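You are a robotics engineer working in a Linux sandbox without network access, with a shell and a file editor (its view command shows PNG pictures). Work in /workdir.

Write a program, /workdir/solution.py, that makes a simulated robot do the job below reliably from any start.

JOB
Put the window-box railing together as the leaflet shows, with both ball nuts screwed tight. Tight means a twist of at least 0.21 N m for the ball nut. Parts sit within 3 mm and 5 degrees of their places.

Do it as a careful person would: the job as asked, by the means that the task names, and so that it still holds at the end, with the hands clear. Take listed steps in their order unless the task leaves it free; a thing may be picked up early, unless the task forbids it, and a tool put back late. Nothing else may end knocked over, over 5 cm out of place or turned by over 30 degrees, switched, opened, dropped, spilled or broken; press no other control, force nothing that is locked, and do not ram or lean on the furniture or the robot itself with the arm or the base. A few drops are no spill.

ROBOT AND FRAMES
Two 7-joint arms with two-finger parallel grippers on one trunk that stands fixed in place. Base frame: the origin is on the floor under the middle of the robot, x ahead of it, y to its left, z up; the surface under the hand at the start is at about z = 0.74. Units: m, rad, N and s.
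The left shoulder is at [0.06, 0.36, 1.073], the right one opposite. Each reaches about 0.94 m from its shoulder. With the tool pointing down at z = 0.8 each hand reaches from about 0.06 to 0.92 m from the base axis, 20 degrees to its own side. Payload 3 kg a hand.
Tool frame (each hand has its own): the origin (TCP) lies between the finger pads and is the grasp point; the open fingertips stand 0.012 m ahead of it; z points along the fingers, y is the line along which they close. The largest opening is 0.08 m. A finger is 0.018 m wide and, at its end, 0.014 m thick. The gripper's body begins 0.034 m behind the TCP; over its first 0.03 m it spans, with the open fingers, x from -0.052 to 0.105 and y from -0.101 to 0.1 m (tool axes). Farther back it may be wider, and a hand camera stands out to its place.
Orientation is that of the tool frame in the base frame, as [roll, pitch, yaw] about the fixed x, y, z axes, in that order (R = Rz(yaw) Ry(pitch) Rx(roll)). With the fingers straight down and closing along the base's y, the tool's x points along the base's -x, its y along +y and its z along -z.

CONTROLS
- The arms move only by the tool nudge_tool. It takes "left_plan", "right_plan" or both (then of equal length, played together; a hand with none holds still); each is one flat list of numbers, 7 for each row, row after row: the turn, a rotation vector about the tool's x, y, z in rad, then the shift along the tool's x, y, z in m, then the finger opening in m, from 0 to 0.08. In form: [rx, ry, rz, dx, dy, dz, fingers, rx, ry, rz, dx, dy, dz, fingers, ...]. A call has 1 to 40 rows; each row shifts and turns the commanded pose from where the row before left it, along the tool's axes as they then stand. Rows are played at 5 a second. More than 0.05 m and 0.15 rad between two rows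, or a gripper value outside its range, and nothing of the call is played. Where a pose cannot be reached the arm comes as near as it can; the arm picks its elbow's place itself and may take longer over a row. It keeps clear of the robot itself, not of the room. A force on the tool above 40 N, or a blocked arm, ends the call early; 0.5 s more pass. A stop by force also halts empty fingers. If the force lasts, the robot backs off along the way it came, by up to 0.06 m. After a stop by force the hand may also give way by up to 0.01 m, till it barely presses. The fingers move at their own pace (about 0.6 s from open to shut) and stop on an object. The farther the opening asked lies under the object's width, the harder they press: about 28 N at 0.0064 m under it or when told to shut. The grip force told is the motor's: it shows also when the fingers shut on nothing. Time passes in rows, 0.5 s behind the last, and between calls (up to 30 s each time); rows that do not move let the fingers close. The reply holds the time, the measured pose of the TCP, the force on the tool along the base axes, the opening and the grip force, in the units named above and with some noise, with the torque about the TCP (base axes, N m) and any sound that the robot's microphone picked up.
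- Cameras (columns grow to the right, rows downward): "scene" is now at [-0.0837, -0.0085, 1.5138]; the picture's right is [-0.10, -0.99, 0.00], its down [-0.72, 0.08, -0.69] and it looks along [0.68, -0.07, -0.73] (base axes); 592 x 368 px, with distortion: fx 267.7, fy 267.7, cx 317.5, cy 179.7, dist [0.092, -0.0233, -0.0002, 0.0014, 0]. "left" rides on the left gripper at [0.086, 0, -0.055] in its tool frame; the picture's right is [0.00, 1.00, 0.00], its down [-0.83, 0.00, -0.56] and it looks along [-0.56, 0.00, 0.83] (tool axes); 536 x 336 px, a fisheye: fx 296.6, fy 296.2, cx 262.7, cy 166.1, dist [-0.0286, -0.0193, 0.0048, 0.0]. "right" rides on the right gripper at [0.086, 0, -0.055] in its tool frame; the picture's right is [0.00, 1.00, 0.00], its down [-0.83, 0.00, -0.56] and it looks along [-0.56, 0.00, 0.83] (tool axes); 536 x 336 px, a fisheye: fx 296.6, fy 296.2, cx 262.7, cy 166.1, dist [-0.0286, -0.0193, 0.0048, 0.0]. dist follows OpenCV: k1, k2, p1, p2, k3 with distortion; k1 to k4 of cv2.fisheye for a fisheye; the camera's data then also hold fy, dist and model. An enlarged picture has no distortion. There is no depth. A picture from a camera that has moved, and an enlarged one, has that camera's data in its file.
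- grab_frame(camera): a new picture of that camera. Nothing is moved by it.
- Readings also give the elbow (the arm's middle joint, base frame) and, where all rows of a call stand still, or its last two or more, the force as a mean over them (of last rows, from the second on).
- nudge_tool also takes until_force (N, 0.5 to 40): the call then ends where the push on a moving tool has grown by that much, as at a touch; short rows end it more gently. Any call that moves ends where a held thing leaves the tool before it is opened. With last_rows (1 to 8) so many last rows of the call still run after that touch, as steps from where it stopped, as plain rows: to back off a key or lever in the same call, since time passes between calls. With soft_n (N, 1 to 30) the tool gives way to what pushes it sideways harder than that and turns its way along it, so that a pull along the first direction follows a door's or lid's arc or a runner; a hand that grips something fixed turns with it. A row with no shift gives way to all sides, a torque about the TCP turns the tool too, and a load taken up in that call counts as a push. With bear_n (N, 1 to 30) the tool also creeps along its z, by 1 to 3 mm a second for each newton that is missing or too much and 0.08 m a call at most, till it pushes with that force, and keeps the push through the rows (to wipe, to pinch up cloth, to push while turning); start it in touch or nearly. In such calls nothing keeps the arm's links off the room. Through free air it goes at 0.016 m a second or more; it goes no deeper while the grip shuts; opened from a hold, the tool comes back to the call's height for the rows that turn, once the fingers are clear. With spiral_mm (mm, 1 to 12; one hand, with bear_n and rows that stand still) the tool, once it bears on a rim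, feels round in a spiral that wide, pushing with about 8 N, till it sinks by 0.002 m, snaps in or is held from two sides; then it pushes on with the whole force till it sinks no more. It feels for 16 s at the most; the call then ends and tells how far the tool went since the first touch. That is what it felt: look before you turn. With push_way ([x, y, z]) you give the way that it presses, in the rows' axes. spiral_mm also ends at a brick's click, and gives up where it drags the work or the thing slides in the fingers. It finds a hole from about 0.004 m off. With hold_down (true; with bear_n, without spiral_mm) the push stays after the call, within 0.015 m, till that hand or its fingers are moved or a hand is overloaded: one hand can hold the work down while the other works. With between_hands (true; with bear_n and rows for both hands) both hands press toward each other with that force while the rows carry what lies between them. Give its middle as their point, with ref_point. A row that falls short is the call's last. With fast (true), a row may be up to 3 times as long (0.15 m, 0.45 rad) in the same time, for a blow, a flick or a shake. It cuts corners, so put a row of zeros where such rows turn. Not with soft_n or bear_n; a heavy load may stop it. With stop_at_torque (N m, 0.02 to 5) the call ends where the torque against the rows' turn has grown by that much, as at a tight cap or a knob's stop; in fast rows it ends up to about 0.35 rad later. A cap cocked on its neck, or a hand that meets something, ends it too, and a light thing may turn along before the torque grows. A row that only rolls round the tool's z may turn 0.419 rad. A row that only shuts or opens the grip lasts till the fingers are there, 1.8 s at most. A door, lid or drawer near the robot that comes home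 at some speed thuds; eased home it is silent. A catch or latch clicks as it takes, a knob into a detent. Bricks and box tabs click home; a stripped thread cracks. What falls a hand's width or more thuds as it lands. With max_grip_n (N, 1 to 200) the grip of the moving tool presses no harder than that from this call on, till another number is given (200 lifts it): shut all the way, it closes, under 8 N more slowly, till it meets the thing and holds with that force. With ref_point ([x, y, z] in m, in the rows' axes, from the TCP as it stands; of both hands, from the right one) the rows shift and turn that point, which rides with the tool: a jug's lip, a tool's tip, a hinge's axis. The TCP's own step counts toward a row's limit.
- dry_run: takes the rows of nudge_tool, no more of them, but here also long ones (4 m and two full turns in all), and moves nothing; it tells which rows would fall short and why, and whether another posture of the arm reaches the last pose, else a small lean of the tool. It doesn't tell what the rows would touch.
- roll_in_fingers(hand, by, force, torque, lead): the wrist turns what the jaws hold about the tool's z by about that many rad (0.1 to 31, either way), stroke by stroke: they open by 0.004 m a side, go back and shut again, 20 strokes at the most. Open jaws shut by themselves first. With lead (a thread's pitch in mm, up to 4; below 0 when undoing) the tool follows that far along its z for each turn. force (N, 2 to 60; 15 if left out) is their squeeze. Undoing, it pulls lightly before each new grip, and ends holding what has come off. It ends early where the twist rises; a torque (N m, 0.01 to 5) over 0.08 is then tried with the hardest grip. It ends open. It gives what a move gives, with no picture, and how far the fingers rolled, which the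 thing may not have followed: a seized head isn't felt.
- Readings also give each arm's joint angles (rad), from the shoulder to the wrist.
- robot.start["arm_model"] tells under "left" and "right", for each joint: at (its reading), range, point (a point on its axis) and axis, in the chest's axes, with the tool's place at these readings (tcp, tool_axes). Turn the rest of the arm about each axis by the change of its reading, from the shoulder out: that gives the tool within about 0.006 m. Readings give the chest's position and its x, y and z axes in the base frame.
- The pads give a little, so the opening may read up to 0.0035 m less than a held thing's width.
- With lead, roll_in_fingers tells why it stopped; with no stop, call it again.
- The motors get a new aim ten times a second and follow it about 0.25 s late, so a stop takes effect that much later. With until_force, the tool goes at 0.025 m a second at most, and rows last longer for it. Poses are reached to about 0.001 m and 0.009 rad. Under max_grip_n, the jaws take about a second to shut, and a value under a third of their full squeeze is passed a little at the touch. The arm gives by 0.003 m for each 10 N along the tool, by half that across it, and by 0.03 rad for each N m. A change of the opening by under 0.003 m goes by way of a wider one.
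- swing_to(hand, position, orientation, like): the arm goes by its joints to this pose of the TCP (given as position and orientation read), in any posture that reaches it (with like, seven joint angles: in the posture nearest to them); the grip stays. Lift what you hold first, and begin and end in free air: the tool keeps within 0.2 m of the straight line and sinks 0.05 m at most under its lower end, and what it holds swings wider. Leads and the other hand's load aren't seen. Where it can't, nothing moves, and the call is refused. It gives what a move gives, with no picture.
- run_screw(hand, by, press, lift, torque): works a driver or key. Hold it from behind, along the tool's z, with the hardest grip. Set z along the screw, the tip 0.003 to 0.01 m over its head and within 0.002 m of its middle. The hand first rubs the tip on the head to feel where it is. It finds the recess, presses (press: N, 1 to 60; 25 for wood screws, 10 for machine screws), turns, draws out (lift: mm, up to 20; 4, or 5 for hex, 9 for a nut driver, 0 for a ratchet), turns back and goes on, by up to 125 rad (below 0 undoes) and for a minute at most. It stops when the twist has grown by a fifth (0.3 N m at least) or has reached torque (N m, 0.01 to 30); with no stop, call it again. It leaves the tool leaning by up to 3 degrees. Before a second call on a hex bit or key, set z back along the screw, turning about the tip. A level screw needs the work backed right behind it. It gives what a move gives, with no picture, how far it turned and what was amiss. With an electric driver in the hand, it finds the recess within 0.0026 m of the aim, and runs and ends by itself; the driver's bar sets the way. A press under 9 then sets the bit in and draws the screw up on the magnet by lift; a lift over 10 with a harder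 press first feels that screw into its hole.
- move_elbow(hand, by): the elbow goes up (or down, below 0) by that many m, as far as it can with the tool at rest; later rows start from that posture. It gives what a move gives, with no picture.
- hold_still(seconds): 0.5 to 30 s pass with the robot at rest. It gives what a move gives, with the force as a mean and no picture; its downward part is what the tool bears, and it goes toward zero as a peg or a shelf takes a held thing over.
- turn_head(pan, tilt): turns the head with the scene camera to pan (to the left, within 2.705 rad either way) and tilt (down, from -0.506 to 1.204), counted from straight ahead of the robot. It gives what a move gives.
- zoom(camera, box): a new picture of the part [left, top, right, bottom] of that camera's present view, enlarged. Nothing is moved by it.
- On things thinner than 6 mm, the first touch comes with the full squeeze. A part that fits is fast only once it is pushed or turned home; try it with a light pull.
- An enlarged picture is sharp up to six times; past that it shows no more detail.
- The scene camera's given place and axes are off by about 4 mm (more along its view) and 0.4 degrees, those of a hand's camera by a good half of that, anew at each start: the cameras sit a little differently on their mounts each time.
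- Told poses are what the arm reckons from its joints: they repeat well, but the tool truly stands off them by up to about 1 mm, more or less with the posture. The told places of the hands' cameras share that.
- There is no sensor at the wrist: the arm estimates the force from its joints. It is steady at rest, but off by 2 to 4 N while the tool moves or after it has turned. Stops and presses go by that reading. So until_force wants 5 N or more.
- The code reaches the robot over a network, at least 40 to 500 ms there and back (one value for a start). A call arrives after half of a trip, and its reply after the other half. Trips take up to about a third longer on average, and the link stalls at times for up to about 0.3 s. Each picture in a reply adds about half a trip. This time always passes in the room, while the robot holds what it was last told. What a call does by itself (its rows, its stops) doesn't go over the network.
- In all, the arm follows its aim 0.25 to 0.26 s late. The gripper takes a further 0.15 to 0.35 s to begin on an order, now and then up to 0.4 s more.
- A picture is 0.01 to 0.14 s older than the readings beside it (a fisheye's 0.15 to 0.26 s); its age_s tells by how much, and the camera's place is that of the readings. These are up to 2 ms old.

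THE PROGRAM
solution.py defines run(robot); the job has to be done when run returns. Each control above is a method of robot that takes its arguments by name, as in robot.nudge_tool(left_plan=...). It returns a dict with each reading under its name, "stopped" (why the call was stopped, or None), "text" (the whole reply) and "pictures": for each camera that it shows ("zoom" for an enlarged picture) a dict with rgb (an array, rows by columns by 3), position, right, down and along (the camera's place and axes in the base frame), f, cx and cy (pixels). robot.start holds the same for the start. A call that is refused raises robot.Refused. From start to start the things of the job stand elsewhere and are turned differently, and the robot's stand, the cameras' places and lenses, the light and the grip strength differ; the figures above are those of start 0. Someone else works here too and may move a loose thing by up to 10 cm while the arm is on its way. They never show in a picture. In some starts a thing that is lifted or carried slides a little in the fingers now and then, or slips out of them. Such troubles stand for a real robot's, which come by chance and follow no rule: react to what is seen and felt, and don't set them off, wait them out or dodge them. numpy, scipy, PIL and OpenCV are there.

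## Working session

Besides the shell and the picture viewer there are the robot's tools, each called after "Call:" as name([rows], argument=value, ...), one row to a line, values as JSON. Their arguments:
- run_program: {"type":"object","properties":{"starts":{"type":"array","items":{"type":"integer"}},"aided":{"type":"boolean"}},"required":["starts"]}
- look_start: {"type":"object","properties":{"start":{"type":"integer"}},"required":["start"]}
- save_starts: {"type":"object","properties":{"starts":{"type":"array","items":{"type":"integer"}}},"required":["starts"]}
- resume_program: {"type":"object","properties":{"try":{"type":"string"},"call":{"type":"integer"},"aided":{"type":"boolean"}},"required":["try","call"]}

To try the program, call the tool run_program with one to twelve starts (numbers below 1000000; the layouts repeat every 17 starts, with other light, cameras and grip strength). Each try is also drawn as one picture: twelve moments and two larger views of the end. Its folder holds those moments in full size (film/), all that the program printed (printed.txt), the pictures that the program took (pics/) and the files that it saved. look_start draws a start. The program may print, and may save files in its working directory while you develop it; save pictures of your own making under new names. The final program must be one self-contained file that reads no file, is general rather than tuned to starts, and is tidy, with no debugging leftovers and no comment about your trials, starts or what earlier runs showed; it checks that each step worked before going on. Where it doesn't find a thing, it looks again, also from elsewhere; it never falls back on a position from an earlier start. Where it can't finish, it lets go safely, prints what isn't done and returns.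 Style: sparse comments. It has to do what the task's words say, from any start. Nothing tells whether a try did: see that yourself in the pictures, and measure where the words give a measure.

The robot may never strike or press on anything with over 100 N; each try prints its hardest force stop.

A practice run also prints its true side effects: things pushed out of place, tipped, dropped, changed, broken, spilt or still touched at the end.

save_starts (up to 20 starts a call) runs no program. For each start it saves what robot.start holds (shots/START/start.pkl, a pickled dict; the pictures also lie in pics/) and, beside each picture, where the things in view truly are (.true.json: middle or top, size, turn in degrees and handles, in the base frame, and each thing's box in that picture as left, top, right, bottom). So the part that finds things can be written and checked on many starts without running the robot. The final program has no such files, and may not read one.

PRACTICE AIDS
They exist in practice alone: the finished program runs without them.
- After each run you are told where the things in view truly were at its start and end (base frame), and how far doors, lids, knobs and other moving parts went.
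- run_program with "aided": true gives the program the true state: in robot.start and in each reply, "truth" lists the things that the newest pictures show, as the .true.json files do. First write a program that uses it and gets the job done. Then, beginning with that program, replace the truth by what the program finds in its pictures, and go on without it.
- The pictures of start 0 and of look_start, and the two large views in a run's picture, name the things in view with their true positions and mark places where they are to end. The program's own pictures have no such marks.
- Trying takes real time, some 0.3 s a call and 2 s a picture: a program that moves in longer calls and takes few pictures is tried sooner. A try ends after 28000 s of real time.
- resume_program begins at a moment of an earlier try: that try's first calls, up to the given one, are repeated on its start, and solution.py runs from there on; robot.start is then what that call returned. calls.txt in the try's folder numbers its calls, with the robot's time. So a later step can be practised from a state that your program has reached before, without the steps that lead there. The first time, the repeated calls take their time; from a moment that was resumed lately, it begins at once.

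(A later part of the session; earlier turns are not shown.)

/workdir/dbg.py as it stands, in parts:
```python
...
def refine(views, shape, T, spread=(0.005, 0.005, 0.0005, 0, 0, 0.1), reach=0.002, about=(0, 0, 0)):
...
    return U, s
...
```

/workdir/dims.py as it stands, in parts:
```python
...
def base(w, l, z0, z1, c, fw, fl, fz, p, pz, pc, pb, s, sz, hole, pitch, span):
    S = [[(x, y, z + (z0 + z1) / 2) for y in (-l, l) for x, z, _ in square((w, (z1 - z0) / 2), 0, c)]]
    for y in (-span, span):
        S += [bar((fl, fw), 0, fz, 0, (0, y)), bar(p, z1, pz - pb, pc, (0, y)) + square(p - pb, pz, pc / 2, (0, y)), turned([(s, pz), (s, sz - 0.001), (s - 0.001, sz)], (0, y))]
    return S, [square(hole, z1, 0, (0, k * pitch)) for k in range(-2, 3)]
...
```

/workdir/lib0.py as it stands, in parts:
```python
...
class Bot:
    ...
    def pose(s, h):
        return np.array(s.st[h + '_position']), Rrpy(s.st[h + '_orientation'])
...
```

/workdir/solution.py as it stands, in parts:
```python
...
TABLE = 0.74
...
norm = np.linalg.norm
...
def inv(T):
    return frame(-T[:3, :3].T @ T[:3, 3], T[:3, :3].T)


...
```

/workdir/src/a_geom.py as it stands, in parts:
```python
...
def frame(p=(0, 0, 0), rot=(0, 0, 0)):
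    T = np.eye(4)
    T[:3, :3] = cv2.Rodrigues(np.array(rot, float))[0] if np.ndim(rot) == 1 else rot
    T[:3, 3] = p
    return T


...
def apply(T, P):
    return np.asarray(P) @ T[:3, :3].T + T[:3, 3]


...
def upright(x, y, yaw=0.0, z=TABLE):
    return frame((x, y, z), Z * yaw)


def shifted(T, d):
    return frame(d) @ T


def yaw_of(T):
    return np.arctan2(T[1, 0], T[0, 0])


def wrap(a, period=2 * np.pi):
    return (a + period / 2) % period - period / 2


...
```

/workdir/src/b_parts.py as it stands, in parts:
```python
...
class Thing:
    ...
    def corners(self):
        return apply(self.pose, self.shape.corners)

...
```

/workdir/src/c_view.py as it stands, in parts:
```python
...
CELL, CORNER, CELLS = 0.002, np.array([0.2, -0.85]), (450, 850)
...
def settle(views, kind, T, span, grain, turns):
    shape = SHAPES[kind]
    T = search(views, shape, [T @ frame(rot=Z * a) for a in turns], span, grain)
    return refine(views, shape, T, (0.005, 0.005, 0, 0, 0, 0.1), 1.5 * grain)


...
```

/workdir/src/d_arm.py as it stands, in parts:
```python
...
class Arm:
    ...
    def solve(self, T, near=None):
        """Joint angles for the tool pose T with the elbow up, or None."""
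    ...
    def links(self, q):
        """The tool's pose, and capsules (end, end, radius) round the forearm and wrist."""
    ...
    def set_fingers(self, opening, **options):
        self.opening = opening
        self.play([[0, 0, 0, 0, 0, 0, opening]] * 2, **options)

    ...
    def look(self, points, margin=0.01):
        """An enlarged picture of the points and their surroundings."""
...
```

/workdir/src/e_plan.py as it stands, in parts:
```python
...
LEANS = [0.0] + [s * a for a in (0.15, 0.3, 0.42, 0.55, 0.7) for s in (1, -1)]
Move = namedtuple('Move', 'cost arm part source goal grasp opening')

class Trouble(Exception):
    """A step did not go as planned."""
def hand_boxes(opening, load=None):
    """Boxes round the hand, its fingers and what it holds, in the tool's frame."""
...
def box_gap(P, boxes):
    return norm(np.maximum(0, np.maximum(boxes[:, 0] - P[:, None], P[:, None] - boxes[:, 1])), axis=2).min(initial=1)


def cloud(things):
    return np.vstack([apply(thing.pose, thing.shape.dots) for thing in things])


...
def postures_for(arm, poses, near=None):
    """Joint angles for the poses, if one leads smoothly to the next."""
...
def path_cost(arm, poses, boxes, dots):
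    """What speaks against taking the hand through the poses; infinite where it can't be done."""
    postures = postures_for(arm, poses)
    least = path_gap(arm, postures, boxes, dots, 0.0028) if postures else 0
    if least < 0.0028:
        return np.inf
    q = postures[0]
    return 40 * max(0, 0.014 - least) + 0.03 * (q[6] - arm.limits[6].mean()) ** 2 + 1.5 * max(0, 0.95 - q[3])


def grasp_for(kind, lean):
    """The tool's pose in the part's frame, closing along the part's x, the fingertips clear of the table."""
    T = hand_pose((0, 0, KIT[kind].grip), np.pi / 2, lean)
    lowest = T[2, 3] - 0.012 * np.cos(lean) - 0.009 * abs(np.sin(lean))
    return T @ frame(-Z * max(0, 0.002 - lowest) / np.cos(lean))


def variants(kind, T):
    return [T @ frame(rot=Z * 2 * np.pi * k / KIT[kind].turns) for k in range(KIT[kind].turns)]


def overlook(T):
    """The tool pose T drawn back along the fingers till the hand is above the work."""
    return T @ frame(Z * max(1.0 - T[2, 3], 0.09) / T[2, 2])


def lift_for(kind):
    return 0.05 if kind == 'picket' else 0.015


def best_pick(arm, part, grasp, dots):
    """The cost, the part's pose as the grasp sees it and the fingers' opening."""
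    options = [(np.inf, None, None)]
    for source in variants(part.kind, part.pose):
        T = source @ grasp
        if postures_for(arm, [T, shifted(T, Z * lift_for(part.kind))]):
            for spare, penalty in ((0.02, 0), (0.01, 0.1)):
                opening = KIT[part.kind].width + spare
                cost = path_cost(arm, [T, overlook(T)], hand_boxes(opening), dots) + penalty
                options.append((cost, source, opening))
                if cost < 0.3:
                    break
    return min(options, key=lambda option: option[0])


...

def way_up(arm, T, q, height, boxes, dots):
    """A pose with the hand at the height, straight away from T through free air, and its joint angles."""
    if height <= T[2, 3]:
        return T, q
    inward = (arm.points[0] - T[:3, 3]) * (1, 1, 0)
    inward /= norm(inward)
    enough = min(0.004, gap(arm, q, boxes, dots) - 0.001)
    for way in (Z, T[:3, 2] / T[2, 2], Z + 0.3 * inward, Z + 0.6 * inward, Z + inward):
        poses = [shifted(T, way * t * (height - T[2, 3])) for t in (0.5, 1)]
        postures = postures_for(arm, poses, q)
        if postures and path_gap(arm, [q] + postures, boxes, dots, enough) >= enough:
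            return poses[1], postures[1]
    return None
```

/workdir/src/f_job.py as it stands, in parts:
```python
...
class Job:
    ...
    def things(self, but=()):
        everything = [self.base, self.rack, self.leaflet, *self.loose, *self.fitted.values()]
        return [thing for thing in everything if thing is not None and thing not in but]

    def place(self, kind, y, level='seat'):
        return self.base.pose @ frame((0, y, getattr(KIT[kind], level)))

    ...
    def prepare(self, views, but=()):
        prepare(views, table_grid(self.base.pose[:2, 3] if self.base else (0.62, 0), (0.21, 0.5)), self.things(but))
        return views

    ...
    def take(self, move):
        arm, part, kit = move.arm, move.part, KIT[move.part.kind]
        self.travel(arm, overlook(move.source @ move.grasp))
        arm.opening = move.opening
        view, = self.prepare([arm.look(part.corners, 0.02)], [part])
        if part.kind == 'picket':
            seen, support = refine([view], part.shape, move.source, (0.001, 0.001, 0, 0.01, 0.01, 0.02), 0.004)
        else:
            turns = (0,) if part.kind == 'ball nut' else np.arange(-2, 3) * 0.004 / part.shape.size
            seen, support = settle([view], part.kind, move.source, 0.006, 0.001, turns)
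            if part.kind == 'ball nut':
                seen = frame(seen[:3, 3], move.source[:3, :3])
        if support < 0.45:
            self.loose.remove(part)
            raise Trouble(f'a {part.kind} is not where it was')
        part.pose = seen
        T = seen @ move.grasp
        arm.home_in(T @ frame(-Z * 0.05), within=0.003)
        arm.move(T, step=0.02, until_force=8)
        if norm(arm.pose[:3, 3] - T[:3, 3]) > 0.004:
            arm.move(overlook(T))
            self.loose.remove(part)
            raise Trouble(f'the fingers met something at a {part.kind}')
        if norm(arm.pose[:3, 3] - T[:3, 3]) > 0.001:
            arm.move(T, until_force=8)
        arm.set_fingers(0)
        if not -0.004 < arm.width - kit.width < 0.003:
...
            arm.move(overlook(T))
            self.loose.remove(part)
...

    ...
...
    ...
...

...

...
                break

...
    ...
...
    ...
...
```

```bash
            arm.set_fingers(move.opening)
            arm.move(overlook(T))
            self.loose.remove(part)
            raise Trouble(f'the grasp missed a {part.kind}')
        grasp = frame(apply(inv(seen), arm.pose[:3, 3]) * (0, 1, 1), move.grasp[:3, :3])
        arm.held, arm.grip = part, inv(grasp)
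        arm.go(shifted(arm.pose, Z * lift_for(part.kind)), step=0.015)

    def sight(self, arm, y):
        """Measures the part in the hand and, in the same picture, its place; gives the place's pose at the entry."""
        part, kit = arm.held, KIT[arm.held.kind]
        part.pose = arm.pose @ arm.grip
        entry = self.place(part.kind, y, 'entry')
        target = self.fitted['picket', y] if part.kind in ('picket collar', 'finial') else self.base
        points = np.vstack([part.corners, apply(entry, bar(0.02, -0.045 * (part.kind != 'picket'), 0))])
        view = arm.look(points, 0.004)
        self.prepare([view], [part])
        spread = (0.0006, 0.001, 0.001, 0.02, 0.004, 0.004)
        part.pose, support = refine([view], part.shape, view.tool @ arm.grip, spread, 0.003, Z * kit.grip)
        arm.grip = inv(view.tool) @ part.pose
        self.prepare([view], [target])
        if target is self.base:
            about = np.array([0, y, kit.entry])
            pose, support = refine([view], target.shape, target.pose, (0.002, 0.002, 0, 0, 0, 0.002), 0.003, about)
        else:
            about = Z * PICKET_LENGTH
            pose, support = refine([view], target.shape, target.pose, (0.0005, 0.0005, 0, 0.012, 0.012, 0.02), 0.003)
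        if support < 0.4:
            raise Trouble('the place for a part cannot be made out')
        return frame(apply(pose, about), entry[:3, :3])

    def insert(self, move, y):
        arm, kit = move.arm, KIT[move.part.kind]
        turn = frame(rot=(inv(self.base.pose) @ move.goal)[:3, :3])
        depth = kit.entry - kit.release
        for attempt in range(4):
            above = shifted(self.place(move.part.kind, y, 'entry'), Z * 0.025) @ turn @ inv(arm.grip)
            arm.go(above) if attempt else self.travel(arm, above)
            entry = self.sight(arm, y) @ turn
            foot = arm.grip[:3, 3]
            arm.home_in(shifted(entry, Z * 0.004) @ inv(arm.grip), foot)
            over = 0.003 if kit.release == kit.seat else 0
            arm.move(shifted(entry, -Z * (depth + over)) @ inv(arm.grip), step=0.005, until_force=10)
            sunk = entry[2, 3] - apply(arm.pose, foot)[2]
            if sunk > depth - 0.003 or move.part.kind == 'ball nut':
                return
        raise Trouble(f'a {move.part.kind} does not go on')

    def let_go(self, arm):
        part = arm.held
        part.pose, arm.held = arm.pose @ arm.grip, None
        arm.set_fingers(KIT[part.kind].width + 0.01)
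        arm.move(shifted(arm.pose, Z * 0.055))

    def set_down(self, move):
        arm = move.arm
        self.travel(arm, shifted(move.goal, Z * 0.04) @ inv(arm.grip))
        arm.move(shifted(move.goal, -Z * 0.003) @ inv(arm.grip), step=0.005, until_force=7)
        self.let_go(arm)
        move.part.pose = move.goal

    def screw(self, arm):
        for _ in range(6):
            reply = arm.call('roll_in_fingers', hand=arm.name, by=31, force=20, torque=0.3, lead=1.25)
            if 'twist' in reply['text']:
                break

    def check(self, move, y):
        """Looks whether the part sits at its place."""
        arm, part = move.arm, move.part
        seat = self.place(part.kind, y)
        part.pose = seat
        self.loose.remove(part)
        self.fitted[part.kind, y] = part
        T = overlook(frame(seat[:3, 3], move.goal[:3, :3]) @ move.grasp)
        if norm(T[:3, 3] - arm.pose[:3, 3]) > 0.03 and postures_for(arm, [T], arm.joints):
            arm.move(T)
        view, = self.prepare([arm.look(part.corners, 0.01)], [part])
        if part.kind == 'picket':
            part.pose, support = refine([view], part.shape, seat, (0.0005, 0.0005, 0, 0.01, 0.01, 0.02), 0.003)
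        else:
            seen, support = refine([view], part.shape, seat, (0.001, 0.001, 0, 0, 0, 0.05), 0.002)

    def free_spots(self, part):
        """Poses on the bare table with room for the part and the fingers, the handiest first."""
        dots, spots = cloud(self.things([part])), []
        for x, y in itertools.product(np.arange(-0.22, 0.2, 0.02), np.arange(-0.5, 0.7, 0.03)):
            for yaw in (0, np.pi / 2, 0.8, -0.8) if part.kind == 'rail' else (0,):
                T = self.base.pose @ upright(x, y, yaw, 0)
                low, high = part.shape.bounds[0][:, :2] + [[-0.015], [0.015]]
                cells = ((apply(T, np.mgrid[low[0]:high[0]:0.004, low[1]:high[1]:0.004, 0:1].reshape(3, -1).T)[:, :2]
                          - CORNER) / CELL).astype(int)
                if (cells >= 0).all() and (cells < CELLS).all() and self.bare[tuple(cells.T)].mean() > 0.9:
                    room = box_gap(apply(inv(T), dots[::3]), part.shape.bounds)
                    if room > 0.025:
                        spots.append((np.hypot(x + 0.15, 0.5 * y) + 3 * max(0, 0.06 - room), T))
        return [T for _, T in sorted(spots, key=lambda spot: spot[0])]

    def relay(self, part, y, later):
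        """A move to a spot from which the part can be fitted once the things in later stand."""
        dots = cloud(self.things([part]))
        for spot in self.free_spots(part)[:25]:
            if self.fitting(Thing(part.kind, spot), y, cloud(later)):
                move = best_move(self.arms, part, spot, 0.04, dots)
                if move:
                    return move
        return None

    def fitting(self, part, y, dots, limit=np.inf):
        kit = KIT[part.kind]
        leans = [0] if part.kind in ('ball nut', 'rail') else LEANS
        return best_move(self.arms, part, self.place(part.kind, y, 'release'), kit.entry - kit.release + 0.025, dots, leans, limit)

    def fit_one(self, kind, y):
        parts, move = [part for part in self.loose if part.kind == kind], None
        for part in parts:
            move = self.fitting(part, y, cloud(self.things([part])), move.cost if move else np.inf) or move
        if move is None:
            move = next(filter(None, (self.relay(part, y, self.things([part])) for part in parts)), None)
            if move is None:
                raise Trouble(f'no {kind} can be reached')
            self.take(move)
            self.set_down(move)
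            return
        self.take(move)
        self.insert(move, y)
        if kind == 'ball nut':
            self.screw(move.arm)
        self.let_go(move.arm)
        self.check(move, y)

    def clear_the_way(self):
        """Moves forward what could not be picked up any more once the pickets stand."""
        for part in [part for part in self.loose if part.kind not in ('post collar', 'picket')]:
            before = list(KIT)[:list(KIT).index(part.kind) + (part.kind == 'finial')]
            later = [thing for thing in self.things([part]) if thing.kind != 'picket']
            later += [Thing(kind, self.place(kind, y)) for kind in before for y in KIT[kind].places]
            dots = cloud(later)
            if not any(best_pick(arm, part, grasp_for(part.kind, lean), dots)[0] < 0.6
                       for lean in (LEANS[:7] if part.kind != 'rail' else [0]) for arm in self.arms):
                move = self.relay(part, KIT[part.kind].places[0], [thing for thing in later if thing.kind != part.kind or thing in self.loose])
                if move:
                    self.take(move)
                    self.set_down(move)

    def assemble(self):
        self.survey()
        for kind in KIT:
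            if kind == 'picket':
                self.clear_the_way()
            for y in KIT[kind].places:
                while (kind, y) not in self.fitted:
                    self.fit_one(kind, y)
        for arm in self.arms:
            self.park(arm)


def run(robot):
    Job(robot).assemble()
''')

p='src/d_arm.py'; s=open(p).read()
s=s.replace("self.opening, self.rested = OPEN, True","self.opening, self.rested, self.parked = OPEN, True, False\n        self.held = self.grip = None")
s=s.replace('''    def home_in(''','''    def go(self, T, step=0.045):
        """A move through free air."""
        if self.move(T, step):
            raise Trouble('the arm was stopped on its way')

    def home_in(''')
open(p,'w').write(s)
p='src/a_geom.py'; s=open(p).read()
s=s.replace("        self.size = norm(np.ptp(self.corners, axis=0))\n","        self.size = norm(np.ptp(self.corners, axis=0))\n        self.bounds = np.array([[self.corners.min(0), self.corners.max(0)]])\n")
open(p,'w').write(s)
EOF
cat > dbg.py <<'EOF'

# ======== development only
import pickle as _pk, time as _tm, base64 as _b64, traceback as _tb, zlib as _zl
np.set_printoptions(suppress=True, linewidth=200)
_log = open('log.txt', 'w'); _S = dict(n=0, calls=0, t=0, views=[], truth=None)
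def LOG(*a): print(*a, file=_log, flush=True)
def _p(T): return np.round(np.r_[T[:3, 3] * 1000, rotvec(T) * 1000], 1).tolist()
class _Robot:
    def __init__(s, r): s._r = r; s.start = r.start; s.Refused = r.Refused
    def __getattr__(s, name):
        f = getattr(s._r, name)
        def g(**k):
            _S['calls'] += 1
            try: rep = f(**k)
            except s.Refused as e: LOG(f"  #{_S['calls']} {name} REFUSED {e}"); raise
            if rep.get('truth'): _S['truth'] = rep['truth']
            if name in ('zoom', 'hold_still', 'turn_head'): return rep
            h = k.get('hand') or ('left' if 'left_plan' in k else 'right'); _S['t'] = rep['time_s']
            skip = ('time_s', 'left_', 'right_', 'chest', 'head pan', 'left joints', 'right joints')
            extra = [l for l in rep['text'].split('\n') if not l.startswith(skip)]
            rows = len(k.get(h + '_plan', [])) // 7; opts = {a: b for a, b in k.items() if not a.endswith('_plan') and a not in ('hand', 'position', 'orientation', 'like')}
            LOG(f"  #{_S['calls']} {rep['time_s']} {name[:5]} {h[0]} {rows or ''} {opts or ''} p{rep[h + '_position']} w{rep[h + '_width']} F{rep[h + '_wrist_force']} q3 {rep[h + '_joint angles'][2]:.2f}", extra or '')
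            if rep['stopped']: LOG('     STOPPED', rep['stopped'])
            return rep
        return g
def _flush():
    for v in _S['views']:
        if v.dirty:
            im = (255 * (v.rgb / 255.) ** 0.7).astype(np.uint8)
            for uv in v.drawn:
                for u in uv: cv2.circle(im, tuple((u * 16).astype(int).tolist()), 10, (255, 0, 0), -1, cv2.LINE_AA, 4)
            cv2.imwrite(v.name + '.jpg', im[..., ::-1]); v.dirty = False
    _S['views'] = _S['views'][-30:]
_look = Arm.look
def _dbg_look(self, points, margin=0.01):
    _flush(); v = _look(self, points, margin); _S['n'] += 1
    import sys; v.name = f"v{_S['n']:03d}_{sys._getframe(1).f_code.co_name}"; v.drawn = []; v.dirty = True; _S['views'].append(v)
    _pk.dump(dict(png=cv2.imencode('.png', v.rgb)[1], f=v.f, cx=v.centre[0] + 0.5, cy=v.centre[1] + 0.5, position=v.told[:3, 3], right=v.told[:3, 0], down=v.told[:3, 1], along=v.told[:3, 2],
                  tool=v.tool, pose=self.pose, mount=self.mount, width=self.width, hand=self.name, q=self.joints, grip=self.grip, held=self.held and self.held.kind,
                  things=[(t.kind, t.pose) for t in _S['job'].things()], truth=_S['truth']), open(v.name + '.pkl', 'wb'))
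    return v
Arm.look = _dbg_look
_refine = refine
def refine(views, shape, T, spread=(0.005, 0.005, 0.0005, 0, 0, 0.1), reach=0.002, about=(0, 0, 0)):
    U, s = _refine(views, shape, T, spread, reach, about)
    if len(views) == 1 and hasattr(views[0], 'name') and 'survey' not in views[0].name:
        v = views[0]; kind = [k for k in SHAPES if SHAPES[k] is shape]
        v.drawn.append(v.lines(shape, U, 5 / v.scale(apply(U, shape.corners)))[1]); v.dirty = True
        LOG(f'     fit {v.name} {kind} d{_p(frame(-np.array(about)) @ inv(T) @ U @ frame(about))} s {s:.2f}')
    return U, s
def _trace(name):
    f = getattr(Job, name)
    def g(self, *a, **k):
        if name in ('fit_one', 'clear_the_way'): _state(self)
        d = [x if not isinstance(x, Move) else f'{x.part.kind} {x.arm.name} at {np.round(x.source[:3, 3], 3)} cost {x.cost:.2f} lean {np.arcsin(np.clip(x.grasp[1, 2], -1, 1)):.2f} yaw {np.degrees(yaw_of(x.source)) + 90:.0f}>{np.degrees(yaw_of(x.goal)) + 90:.0f} to {np.round(x.goal[:3, 3], 3)}' for x in a if isinstance(x, (Move, str, float))]
        LOG(name, *(d if name not in ('insert', 'check') else '')); t = _tm.process_time()
        try: r = f(self, *a, **k)
        except Trouble as e:
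            if name in ('fit_one', 'clear_the_way', 'survey'): LOG('TROUBLE', e); print(f"#{_S['calls']} trouble:", e)
            raise
        if name in ('survey', 'look_round'):
            LOG('  mounts', [_p(a.mount) for a in self.arms]); LOG('  missing', self.missing())
            for th in self.things() if name == 'survey' else self.loose[-1:]: LOG('  ', th.kind, np.round(th.pose[:3, 3], 4), round(np.degrees(yaw_of(th.pose))))
        return r
    setattr(Job, name, g)
for _n in ('survey', 'look_round', 'take', 'insert', 'check', 'set_down', 'fit_one', 'clear_the_way', 'screw', 'square', 'recover'):
    if hasattr(Job, _n): _trace(_n)
def _state(job):
    arms = [{k: v for k, v in a.__dict__.items() if k not in ('robot', 'held')} for a in job.arms]
    for a in arms: a['lens'] = {k: (np.zeros(v.shape, np.uint8) if k == 'rgb' else v) for k, v in a['lens'].items()}
    th = lambda t: t and (t.kind, t.pose)
    rest = {k: v for k, v in job.__dict__.items() if k not in ('robot', 'arms', 'base', 'rack', 'leaflet', 'loose', 'fitted', 'bare')}
    st = dict(arms=arms, base=th(job.base), rack=th(job.rack), leaflet=th(job.leaflet), loose=[th(t) for t in job.loose], fitted={k: th(t) for k, t in job.fitted.items()}, bare=job.bare > 0.5, calls=_S['calls'], n=_S['n'], rest=rest)
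    open(f"s{_S['calls']:04d}.state", 'wb').write(_zl.compress(_pk.dumps(st))); LOG(f"STATE {_S['calls']}")
def _restore(robot, blob):
    st = _pk.loads(_zl.decompress(blob)); job = Job.__new__(Job); job.robot = robot; job.arms = []; job.__dict__.update(st['rest'])
    for d in st['arms']:
        a = Arm.__new__(Arm); a.__dict__.update(d); a.robot = robot; a.held = None; job.arms.append(a)
    th = lambda t: t and Thing(*t)
    job.base, job.rack, job.leaflet = th(st['base']), th(st['rack']), th(st['leaflet']); job.loose = [th(t) for t in st['loose']]
    job.fitted = {k: th(t) for k, t in st['fitted'].items()}; job.bare = st['bare'] * 1.0; _S['calls'], _S['n'] = st['calls'], st['n']
    job.survey = lambda: None
    return job
_init = Job.__init__
def _dbg_init(self, robot):
    if RESUME: self.__dict__.update(_restore(robot, _b64.b64decode(RESUME)).__dict__)
    else: _init(self, robot)
    _S['job'] = self
Job.__init__ = _dbg_init
_run = run
RESUME = None
def run(robot):
    t = _tm.time()
    try: _run(_Robot(robot))
    except Exception: LOG(_tb.format_exc()); print(_tb.format_exc()[-700:])
    _flush(); print(f"calls {_S['calls']} pictures {_S['n']} sim {_S['t']} real {_tm.time() - t:.0f} cpu {_tm.process_time():.0f}")
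EOF
cat > mk.py <<'EOF'
import sys, glob, base64
s = ''.join(open(f).read() for f in sorted(glob.glob('/workdir/src/*.py')))
if 'final' not in sys.argv:
    s += open('/workdir/dbg.py').read()
    for a in sys.argv[1:]:
        s += f"\nRESUME = {base64.b64encode(open(a, 'rb').read())!r}\n" if a.endswith('.state') else open(a).read()
open('/workdir/solution.py', 'w').write(s); compile(s, 'solution.py', 'exec')
EOF
python3 - <<'EOF'
s=open('/workdir/off.py').read()
s=s.replace("""z = pickle.load(open(f, 'rb')); v = View(""","""z = pickle.load(open(f, 'rb'))
    if 'png' in z: z['rgb'] = cv2.imdecode(z['png'], 1)
    v = View(""").replace("v.blockers.append((finger_shape(z['width']), v.tool))","v.hand = v.blockers = [(finger_shape(z['width']), v.tool)]")
open('/workdir/off.py','w').write(s)
EOF
cat > t6.py <<'EOF'
from off import *
np.set_printoptions(suppress=True, linewidth=200)
for R in sys.argv[1:]:
    R += '/'; n = int(R.split('start')[1][:-1]); t = time.time()
    job = Job(Fake(n)); S = [loadv(R + f'scene{i}.pkl') for i in range(2)]
    job.scene_views = lambda *a: job.prepare(S)
    job.find_work(); print(job.base.pose[:3, 3], time.time() - t)
    V = []
    for h in ('right', 'left'):
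        U = [v for v in map(loadv, sorted(glob.glob(R + 'v*survey.pkl'))) if v.z['hand'] == h]
        C = [v for v in map(loadv, sorted(glob.glob(R + 'v*cal.pkl'))) if v.z['hand'] == h][1:]
        base, _ = settle([v for v in U if v.shows(job.base) > 0.3], 'base', job.base.pose, 0.021, 0.003, (-0.02, 0, 0.02))
        M, job.base.pose, s = calibrate(C + U, base); print(np.round(np.r_[M[:3, 3], rotvec(M)] * 1000, 2), job.base.pose[:3, 3], s); V += U
    job.take_stock(V); print(job.missing(), time.time() - t)
    job.bare = layer(job.prepare(V), 'table', 0); cv2.imwrite(f'pics/bare{n}.png', job.bare * 255)
    for a in job.arms: a.parked = True
    def take(move): print('  take', move.part.kind, move.arm.name, np.round(move.source[:2, 3], 3), f'cost {move.cost:.2f} lean {np.arcsin(move.grasp[1, 2]):.2f} yaw {np.degrees(yaw_of(move.source)) + 90:.0f}>{np.degrees(yaw_of(move.goal)) + 90:.0f}', np.round(move.goal[:3, 3], 3), round(time.time() - t))
    def set_down(move): move.part.pose = move.goal
    def check(move, y): move.part.pose = job.place(move.part.kind, y); job.loose.remove(move.part); job.fitted[move.part.kind, y] = move.part
    job.take, job.set_down, job.check = take, set_down, check
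    job.insert = job.screw = job.let_go = job.survey = job.park = lambda *a: None
    job.assemble()
EOF
python3 t6.py runs/007_start0
```

```text
[0.69111665 0.0461117  0.74      ] 2.8182780742645264
[ 0.66 -0.97 -0.04  6.34  0.58  2.57] [0.69055133 0.05051605 0.74      ] 0.7892390958293537
[-2.92  1.47 -2.02 -2.75  0.36  3.68] [0.69056557 0.0503399  0.74      ] 0.7655695003551978
{} 11.08715295791626
  take post collar right [ 0.677 -0.479] cost 0.44 lean 0.00 yaw 23>0 [ 0.691 -0.125  0.902] 12
  take post collar left [ 0.517 -0.292] cost 0.71 lean -0.15 yaw 182>0 [0.69  0.225 0.902] 12
  take picket collar left [0.826 0.085] cost 0.92 lean 0.15 yaw -67>0 [0.491 0.06  0.74 ] 70
  take picket left [0.794 0.352] cost 0.18 lean 0.00 yaw 1>0 [ 0.691 -0.062  0.749] 71
  take picket left [0.741 0.351] cost 0.17 lean 0.00 yaw 1>0 [ 0.691 -0.006  0.749] 71
  take picket left [0.691 0.351] cost 0.16 lean 0.00 yaw -89>0 [0.691 0.05  0.749] 71
  take picket left [0.846 0.352] cost 0.39 lean 0.15 yaw 1>0 [0.69  0.106 0.749] 72
  take picket left [0.898 0.353] cost 0.62 lean 0.30 yaw 1>0 [0.69  0.162 0.749] 72
  take picket collar right [0.491 0.06 ] cost 0.58 lean 0.00 yaw 0>0 [ 0.691 -0.062  0.911] 74
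  take picket collar left [ 0.497 -0.012] cost 0.63 lean 0.00 yaw -40>0 [ 0.691 -0.006  0.911] 76
  take picket collar right [ 0.728 -0.261] cost 0.82 lean 0.00 yaw 59>0 [0.691 0.05  0.911] 79
  take picket collar left [ 0.553 -0.198] cost 0.89 lean 0.00 yaw 176>0 [0.69  0.106 0.911] 80[ WARN:0@11.690] global loadsave.cpp:1063 imwrite_ Unsupported depth image for selected encoder is fallbacked to CV_8U.
Traceback (most recent call last):
  File "/workdir/t6.py", line 22, in <module>
    job.assemble()
    ~~~~~~~~~~~~^^
  File "/workdir/src/f_job.py", line 344, in assemble
    self.fit_one(kind, y)
    ~~~~~~~~~~~~^^^^^^^^^
  File "/workdir/src/f_job.py", line 312, in fit_one
    raise Trouble(f'no {kind} can be reached')
off.Trouble: no picket collar can be reached
```

```bash
cd /workdir && cat > t7.py <<'EOF'
exec(open('t6.py').read().replace('job.assemble()', ''))
def why(arm, q, boxes, dots):
    T, caps = arm.links(q); P = apply(inv(T), dots)
    out = [round(1000 * box_gap(P, boxes[i:i + 1])) for i in range(len(boxes))]
    wrist = np.hypot(np.maximum(np.hypot(P[:, 0], P[:, 1]) - 0.088, 0), np.maximum(abs(P[:, 2] + 0.13) - 0.025, 0)).min()
    c = []
    for a, b, r in caps:
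        P = dots - a; al = np.clip(P @ (b - a) / ((b - a) @ (b - a)), 0, 1); c.append(round(1000 * (norm(P - al[:, None] * (b - a), axis=1).min() - r)))
    return out[:5], min(out[5:]), round(wrist * 1000), c, round(1000 * (apply(T, PALM_CORNERS)[:, 2].min() - TABLE))
for part in job.loose:
    if part.pose[0, 3] > 0.79 and part.kind != 'picket':
        print(part.kind, part.pose[:2, 3]); dots = cloud(job.things([part]))
        for lean in LEANS:
            for arm in job.arms:
                for src in variants(part.kind, part.pose):
                    T = src @ grasp_for(part.kind, lean); q = arm.solve(T)
                    if q is not None and part.pose[1, 3] < 0.03:
                        print('  ', arm.name, lean, round(np.degrees(yaw_of(src)) + 90), why(arm, q, hand_boxes(0.04), dots), round(q[3], 2), round(path_cost(arm, [T, overlook(T)], hand_boxes(0.04), dots), 2))
EOF
python3 t7.py runs/007_start0 2>&1 | tail -52
```

```text
[ WARN:0@11.803] global loadsave.cpp:1063 imwrite_ Unsupported depth image for selected encoder is fallbacked to CV_8U.
[0.69111665 0.0461117  0.74      ] 3.0514578819274902
[ 0.66 -0.97 -0.04  6.34  0.58  2.57] [0.69055133 0.05051605 0.74      ] 0.7892390958293537
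[-2.92  1.47 -2.02 -2.75  0.36  3.68] [0.69056557 0.0503399  0.74      ] 0.7655695003551978
{} 11.202713966369629
finial [0.85780007 0.00135569]
   right 0.55 26 ([37, 44, 67, 14, 16], 42, 36, [101, 234, 58, -27, -14, 38], 20) 0.7 inf
   right -0.55 206 ([37, 44, 22, 81, 85], 42, 36, [101, 234, 58, -27, -14, 38], 39) 0.7 inf
   right 0.7 26 ([32, 35, 72, 4, 14], 41, 20, [102, 245, 45, -30, -17, 8], 4) 0.86 inf
   right -0.7 206 ([32, 35, 11, 75, 78], 41, 20, [102, 245, 45, -30, -17, 8], 28) 0.86 inf
picket collar [ 0.80441805 -0.05426759]
   right 0.15 -29 ([0, 24, 31, 4, 13], 20, 19, [123, 285, 59, -20, -10, 56], 46) 0.83 inf
   right 0.15 61 ([0, 28, 30, 28, 26], 45, 10, [123, 283, 41, -39, -33, 46], 46) 0.89 inf
   right -0.15 151 ([0, 24, 23, 50, 55], 20, 19, [123, 285, 59, -20, -10, 56], 46) 0.83 inf
   right 0.3 -29 ([7, 24, 34, 0, 0], 23, 13, [133, 312, 61, -20, -8, 51], 35) 1.01 inf
   right 0.3 61 ([0, 21, 42, 24, 18], 42, 0, [133, 305, 33, -53, -51, 26], 35) 1.09 inf
   right -0.3 151 ([7, 24, 16, 53, 58], 23, 13, [133, 312, 61, -20, -8, 51], 42) 1.01 inf
   right 0.42 -29 ([0, 16, 37, 0, 0], 25, 12, [138, 316, 62, -15, -8, 50], 23) 1.1 inf
   right 0.42 61 ([0, 14, 52, 18, 17], 39, 0, [137, 313, 27, -43, -51, 14], 23) 1.18 inf
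   left 0.42 -29 ([0, 16, 37, 0, 0], 25, 12, [162, 275, 43, 38, 57, 50], 23) 0.91 inf
   right -0.42 151 ([0, 16, 9, 55, 61], 25, 12, [138, 316, 62, -15, -8, 50], 37) 1.1 inf
   left -0.42 151 ([0, 16, 9, 55, 61], 25, 12, [162, 275, 43, 38, 57, 50], 37) 0.91 inf
   right 0.55 -29 ([0, 7, 41, 0, 0], 29, 12, [142, 317, 61, -12, -6, 43], 10) 1.15 inf
   right 0.55 61 ([0, 6, 57, 5, 14], 37, 0, [140, 317, 19, -40, -46, 2], 10) 1.24 inf
   left 0.55 -29 ([0, 7, 41, 0, 0], 29, 12, [163, 281, 63, 51, 56, 43], 10) 1.07 inf
   right -0.55 151 ([0, 7, 0, 58, 66], 29, 12, [142, 317, 61, -12, -6, 43], 28) 1.15 inf
   right -0.55 241 ([0, 6, 17, 58, 69], 37, 0, [140, 317, 19, -40, -46, 2], 28) 1.24 inf
   left -0.55 151 ([0, 7, 0, 58, 66], 29, 12, [163, 281, 63, 51, 56, 43], 28) 1.07 inf
   right 0.7 -29 ([0, 0, 47, 0, 0], 30, 0, [145, 318, 61, -3, 3, 27], -6) 1.18 inf
   right 0.7 61 ([0, 0, 52, 0, 2], 34, 0, [142, 319, 5, -40, -43, 0], -6) 1.27 inf
   left 0.7 -29 ([0, 0, 47, 0, 0], 30, 0, [158, 281, 53, 31, 37, 27], -6) 1.16 inf
   right -0.7 151 ([0, 0, 0, 63, 64], 30, 0, [145, 318, 61, -3, 3, 27], 18) 1.18 inf
   right -0.7 241 ([0, 0, 10, 63, 63], 34, 0, [142, 319, 5, -40, -43, 0], 18) 1.27 inf
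   left -0.7 151 ([0, 0, 0, 63, 64], 30, 0, [158, 281, 53, 31, 37, 27], 18) 1.16 inf
picket collar [0.82593378 0.08505035]
```

```bash
cd /workdir && python3 - <<'EOF'
p='src/e_plan.py'; s=open(p).read()
i=s.index("def best_pick("); j=s.index("def way_up(")
s=s[:i]+'''def best_pick(arm, part, grasp, dots, skews=(0,)):
    """The cost, the part's pose as the grasp sees it and the fingers' opening. A skew grasp takes it by its corners."""
    options = [(np.inf, None, None)]
    for skew, source in itertools.product(skews, variants(part.kind, part.pose)):
        source = source @ frame(rot=Z * skew)
        T = source @ grasp
        if min(option[0] for option in options) > abs(skew) and postures_for(arm, [T, shifted(T, Z * lift_for(part.kind))]):
            for spare, penalty in ((0.02, 0), (0.01, 0.1)):
                opening = KIT[part.kind].width * (np.cos(skew) + abs(np.sin(skew))) + spare
                cost = path_cost(arm, [T, overlook(T)], hand_boxes(opening), dots)
                options.append((cost + penalty + abs(skew), source, opening))
                if cost < 0.3:
                    break
    return min(options, key=lambda option: option[0])


def best_put(arm, kind, goal, rise, grasp, dots):
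    """The cost and the part's pose at the goal as the grasp sees it. A view across the railing is the best."""
    boxes = hand_boxes(KIT[kind].width + 0.01)
    return min(((path_cost(arm, [T @ grasp, shifted(T, Z * rise) @ grasp], boxes, dots) + 0.15 * abs(T[1, 1]), T)
                for T in variants(kind, goal)), key=lambda option: option[0])


def best_move(arms, part, goal, rise, dots, leans=LEANS, limit=np.inf):
    """The easiest way for one of the arms to carry the part to the goal, or None."""
    best = None
    for lean, arm in itertools.product(leans, arms):
        cost, grasp = 1.5 * abs(lean) + 0.1 * arm.parked, grasp_for(part.kind, lean)
        if cost < limit:
            put, end = best_put(arm, part.kind, goal, rise, grasp, dots)
            if cost + put < limit:
                pick, source, opening = best_pick(arm, part, grasp, dots)
                if cost + put + pick < limit:
                    limit = cost + put + pick
                    best = Move(limit, arm, part, source, end, grasp, opening)
    return best


def ways_to_pick(arms, part, dots):
    """The easiest grasps of a part that is only to be put down elsewhere, as moves without a goal."""
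    moves = []
    for lean, arm in itertools.product(LEANS if part.kind != 'rail' else [0], arms):
        if not moves or 1.5 * abs(lean) < min(move.cost for move in moves) + 0.3:
            grasp = grasp_for(part.kind, lean)
            cost, source, opening = best_pick(arm, part, grasp, dots, SKEWS if KIT[part.kind].turns == 4 else (0,))
            if cost < np.inf:
                moves.append(Move(cost + 1.5 * abs(lean) + 0.1 * arm.parked, arm, part, source, None, grasp, opening))
    return sorted(moves, key=lambda move: move.cost)


'''+s[j:]
s=s.replace("Move = namedtuple","SKEWS = (0, 0.26, -0.26, 0.52, -0.52, 0.785)\nMove = namedtuple")
s=s.replace('''    q = postures[0]
    return 40 * max(0, 0.014 - least) + 0.03 * (q[6] - arm.limits[6].mean()) ** 2 + 1.5 * max(0, 0.95 - q[3])''','''    q, across = postures[0], -arm.side * poses[0][1, 3]
    return (40 * max(0, 0.014 - least) + 0.03 * (q[6] - arm.limits[6].mean()) ** 2 + 1.5 * max(0, 0.95 - q[3])
            + max(0, across - 0.1))''')
open(p,'w').write(s)

p='src/f_job.py'; s=open(p).read()
i=s.index("    def free_spots("); j=s.index("    def assemble(")
s=s[:i]+'''    def free_spots(self, part):
        """Poses on the bare table with room for the part and the fingers, the handiest first."""
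        dots, spots = cloud(self.things([part]))[::3], []
        low, high = part.shape.bounds[0, :, :2] + [[-0.015], [0.015]]
        floor = np.mgrid[low[0]:high[0]:0.004, low[1]:high[1]:0.004, 0:1].reshape(3, -1).T
        yaws = (0, np.pi / 2, 0.8, -0.8) if part.kind == 'rail' else (0,)
        for x, y, yaw in itertools.product(np.arange(-0.22, 0.2, 0.025), np.arange(-0.5, 0.7, 0.035), yaws):
            T = self.base.pose @ upright(x, y, yaw, 0)
            cells = ((apply(T, floor)[:, :2] - CORNER) / CELL).astype(int)
            if (cells >= 0).all() and (cells < CELLS).all() and self.bare[tuple(cells.T)].mean() > 0.9:
                room = box_gap(apply(inv(T), dots), part.shape.bounds)
                crowd = sum(max(0, 0.12 - norm((other.middle - T[:3, 3])[:2])) for other in self.loose if other is not part)
                if room > 0.025 and norm(T[:3, 3] - part.pose[:3, 3]) > 0.03:
                    spots.append((np.hypot(x + 0.17, 0.4 * y) + 3 * max(0, 0.05 - room) + 2 * crowd, T))
        return [T for _, T in sorted(spots, key=lambda spot: spot[0])]

    def railing_before(self, kind):
        """The things that stay put, with the railing as it will stand when the kind's turn comes."""
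        kinds = list(KIT)[:list(KIT).index(kind)]
        return ([thing for thing in self.things() if thing.kind not in KIT]
                + [Thing(other, self.place(other, y)) for other in kinds for y in KIT[other].places])

    def fitting(self, part, y, dots, limit=np.inf):
        kit = KIT[part.kind]
        leans = [0] if part.kind in ('ball nut', 'rail') else LEANS
        return best_move(self.arms, part, self.place(part.kind, y, 'release'), kit.entry - kit.release + 0.025, dots, leans, limit)

    def relay(self, part, y, away=None):
        """Carries the part to a spot from which it can go to its place y; tells whether there was a way."""
        dots, later = cloud(self.things([part])), cloud(self.railing_before(part.kind))
        moves = ways_to_pick(self.arms, part, dots)
        for spot in self.free_spots(part)[:60] if moves else ():
            if away is None or norm(spot[:3, 3] - away) > 0.14:
                for move in moves:
                    cost, goal = best_put(move.arm, part.kind, spot, 0.04, move.grasp, dots)
                    if cost < 0.8 and self.fitting(Thing(part.kind, spot), y, later, 1.5):
                        self.take(move)
                        self.set_down(move._replace(goal=goal))
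                        return True
        return False

    def make_reachable(self, parts, y):
        """Moves one of the parts, or else a neighbour that may be in the hand's way."""
        if any(self.relay(part, y) for part in parts):
            return True
        pairs = [(norm((other.middle - part.middle)[:2]), other, part) for part in parts for other in self.loose
                 if other not in parts and other.kind != 'picket']
        return any(self.relay(other, KIT[other.kind].places[0], part.middle)
                   for distance, other, part in sorted(pairs, key=lambda pair: pair[0]) if distance < 0.13)

    def fit_one(self, kind, y):
        parts, move = [part for part in self.loose if part.kind == kind], None
        for part in parts:
            move = self.fitting(part, y, cloud(self.things([part])), move.cost if move else np.inf) or move
        if move is None:
            if not self.make_reachable(parts, y):
                raise Trouble(f'no {kind} can be reached')
            return
        self.take(move)
        self.insert(move, y)
        if kind == 'ball nut':
            self.screw(move.arm)
        self.let_go(move.arm)
        self.check(move, y)

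    def shut_in(self, part):
        """Whether the railing will be in the way of picking the part up when its turn comes."""
        dots = cloud(self.railing_before(part.kind))
        return not any(best_pick(arm, part, grasp_for(part.kind, lean), dots)[0] < 0.7
                       for lean in (LEANS[:5] if part.kind not in ('rail', 'ball nut') else [0]) for arm in self.arms)

    def clear_the_way(self):
        """Moves forward what could not be picked up any more once the pickets stand."""
        for _ in range(12):
            parts = [part for part in self.loose if part.kind not in ('post collar', 'picket') and self.shut_in(part)]
            if not (any(self.relay(part, KIT[part.kind].places[0]) for part in parts)
                    or any(self.make_reachable([part], KIT[part.kind].places[0]) for part in parts)):
                return

'''+s[j:]
s=s.replace('''        if not -0.004 < arm.width - kit.width < 0.003:''','''        if not kit.width - 0.004 < arm.width < move.opening - 0.006:''')
s=s.replace('''        view, = self.prepare([arm.look(part.corners, 0.02)], [part])
        if part.kind == 'picket':
            seen, support = refine([view], part.shape, move.source,''','''        view, = self.prepare([arm.look(part.corners, 0.02)], [part])
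        if part.kind == 'picket':
            seen, support = refine([view], part.shape, part.pose,''')
s=s.replace('''settle([view], part.kind, move.source, 0.006, 0.001, turns)
            if part.kind == 'ball nut':
                seen = frame(seen[:3, 3], move.source[:3, :3])''','''settle([view], part.kind, part.pose, 0.006, 0.001, turns)
            if part.kind == 'ball nut':
                seen = frame(seen[:3, 3], part.pose[:3, :3])''')
s=s.replace('''        part.pose = seen
        T = seen @ move.grasp''','''        part.pose, seen = seen, seen @ inv(part.pose) @ move.source
        T = seen @ move.grasp''')
s=s.replace("        arm.set_fingers(KIT[part.kind].width + 0.01)\n","        arm.set_fingers(arm.width + 0.011)\n")
s=s.replace('''        self.let_go(arm)
        move.part.pose = move.goal''','''        skew = wrap(yaw_of(move.part.pose) - yaw_of(move.source), 2 * np.pi / KIT[move.part.kind].turns)
        self.let_go(arm)
        move.part.pose = move.goal @ frame(rot=Z * skew)''')
s=s.replace("np.arange(-2, 3) * 0.004 / part.shape.size","(-0.02, 0, 0.02) if part.kind == 'rail' else np.arange(-0.8, 0.79, 0.16)")
open(p,'w').write(s)
p='dbg.py'; s=open(p).read()
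s=s.replace("""yaw {np.degrees(yaw_of(x.source)) + 90:.0f}>{np.degrees(yaw_of(x.goal)) + 90:.0f} to {np.round(x.goal[:3, 3], 3)}'""","""yaw {np.degrees(yaw_of(x.source)) + 90:.0f}' + (f'>{np.degrees(yaw_of(x.goal)) + 90:.0f} to {np.round(x.goal[:3, 3], 3)}' if x.goal is not None else '')""")
open(p,'w').write(s)
p='t6.py'; s=open(p).read()
s=s.replace("""+ 90:.0f}>{np.degrees(yaw_of(move.goal)) + 90:.0f}', np.round(move.goal[:3, 3], 3), round(time.time() - t))""","""+ 90:.0f}', *((round(np.degrees(yaw_of(move.goal))) + 90, np.round(move.goal[:3, 3], 3)) if move.goal is not None else ()), round(time.time() - t))""")
s=s.replace("def set_down(move): move.part.pose = move.goal","def set_down(move): move.part.pose = move.goal; print('    down', move.goal[:2, 3].round(3))").replace("job.bare * 255","(job.bare * 255).astype(np.uint8)")
open(p,'w').write(s)
EOF
python3 t6.py runs/007_start0; python3 t6.py runs/007_start1
```

```text
[0.69111665 0.0461117  0.74      ] 2.5113184452056885
[ 0.66 -0.97 -0.04  6.34  0.58  2.57] [0.69055133 0.05051605 0.74      ] 0.7892390958293537
[-2.92  1.47 -2.02 -2.75  0.36  3.68] [0.69056557 0.0503399  0.74      ] 0.7655695003551978
{} 9.585372686386108
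  take post collar right [ 0.677 -0.479] cost 0.44 lean 0.00 yaw 23 0 [ 0.691 -0.125  0.902] 10
  take post collar left [ 0.517 -0.292] cost 0.91 lean -0.15 yaw 182 0 [0.69  0.225 0.902] 11
  take finial left [0.858 0.001] cost 1.83 lean 0.55 yaw -34 13
    down [0.495 0.285]
  take ball nut right [ 0.695 -0.194] cost 1.15 lean 0.42 yaw 135 17
    down [0.495 0.11 ]
  take picket collar left [0.826 0.085] cost 0.61 lean -0.30 yaw 203 21
    down [0.62  0.145]
  take picket left [0.794 0.352] cost 0.18 lean 0.00 yaw 1 0 [ 0.691 -0.062  0.749] 26
  take picket left [0.741 0.351] cost 0.17 lean 0.00 yaw 1 0 [ 0.691 -0.006  0.749] 26
  take picket left [0.691 0.351] cost 0.16 lean 0.00 yaw -89 0 [0.691 0.05  0.749] 26
  take picket left [0.846 0.352] cost 0.39 lean 0.15 yaw 1 0 [0.69  0.106 0.749] 27
  take picket left [0.898 0.353] cost 0.62 lean 0.30 yaw 1 0 [0.69  0.162 0.749] 27
  take picket collar right [ 0.497 -0.012] cost 0.64 lean 0.00 yaw 140 0 [ 0.691 -0.062  0.911] 29
  take picket collar right [ 0.728 -0.261] cost 0.81 lean 0.00 yaw 59 0 [ 0.691 -0.006  0.911] 32
  take picket collar right [ 0.553 -0.198] cost 0.94 lean 0.00 yaw -4 0 [0.691 0.05  0.911] 34
  take picket collar left [0.62  0.145] cost 1.26 lean 0.30 yaw 0 0 [0.69  0.106 0.911] 36
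[ 0.69081333 -0.04917088  0.74      ] 2.282118082046509
[-2.76  1.49  0.61 -1.73 -2.19  2.27] [ 0.68959637 -0.04999274  0.74      ] 0.7988716502115656
[-0.28 -1.14 -2.72  1.69  2.88 -0.69] [ 0.68938185 -0.05005525  0.74      ] 0.8159943382873319
{} 8.770318269729614
  take post collar right [ 0.606 -0.355] cost 0.44 lean 0.00 yaw 8 0 [ 0.69  -0.225  0.902] 9
  take post collar right [ 0.753 -0.288] cost 1.79 lean -0.55 yaw 267 12
    down [0.594 0.01 ]
  take post collar left [0.594 0.01 ] cost 0.50 lean 0.00 yaw 0 0 [0.689 0.125 0.902] 12
  take picket collar right [ 0.689 -0.295] cost 1.23 lean -0.55 yaw 213 17
    down [0.569 0.01 ]
  take finial right [0.793 0.006] cost 0.65 lean 0.15 yaw 9 22
    down [ 0.47  -0.201]
  take ball nut right [ 0.807 -0.353] cost 0.47 lean -0.15 yaw -89 25
    down [ 0.67 -0.34]
  take picket right [0.59  0.247] cost 0.57 lean 0.15 yaw 18 0 [ 0.69  -0.162  0.749] 29
  take picket left [0.788 0.311] cost 0.22 lean 0.00 yaw 18 0 [ 0.69  -0.106  0.749] 30
  take picket left [0.738 0.295] cost 0.20 lean 0.00 yaw 18 0 [ 0.689 -0.05   0.749] 30
  take picket left [0.689 0.279] cost 0.20 lean 0.00 yaw 18 0 [0.689 0.006 0.749] 30
  take picket left [0.636 0.262] cost 0.15 lean 0.00 yaw -72 0 [0.689 0.062 0.749] 30
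  take picket collar right [ 0.497 -0.499] cost 0.50 lean 0.00 yaw 0 0 [ 0.69  -0.162  0.911] 31
  take picket collar right [0.569 0.01 ] cost 0.56 lean 0.00 yaw 0 0 [ 0.69  -0.106  0.911] 33
  take picket collar right [ 0.528 -0.443] cost 0.57 lean 0.00 yaw -50 0 [ 0.689 -0.05   0.911] 34
  take picket collar left [ 0.588 -0.107] cost 1.02 lean 0.15 yaw -22 0 [0.689 0.006 0.911] 35Traceback (most recent call last):
  File "/workdir/t6.py", line 22, in <module>
    job.assemble()
    ~~~~~~~~~~~~^^
  File "/workdir/src/f_job.py", line 362, in assemble
    self.fit_one(kind, y)
    ~~~~~~~~~~~~^^^^^^^^^
  File "/workdir/src/f_job.py", line 332, in fit_one
    raise Trouble(f'no {kind} can be reached')
off.Trouble: no picket collar can be reached
Traceback (most recent call last):
  File "/workdir/t6.py", line 22, in <module>
    job.assemble()
    ~~~~~~~~~~~~^^
  File "/workdir/src/f_job.py", line 362, in assemble
    self.fit_one(kind, y)
    ~~~~~~~~~~~~^^^^^^^^^
  File "/workdir/src/f_job.py", line 332, in fit_one
    raise Trouble(f'no {kind} can be reached')
off.Trouble: no picket collar can be reached
```

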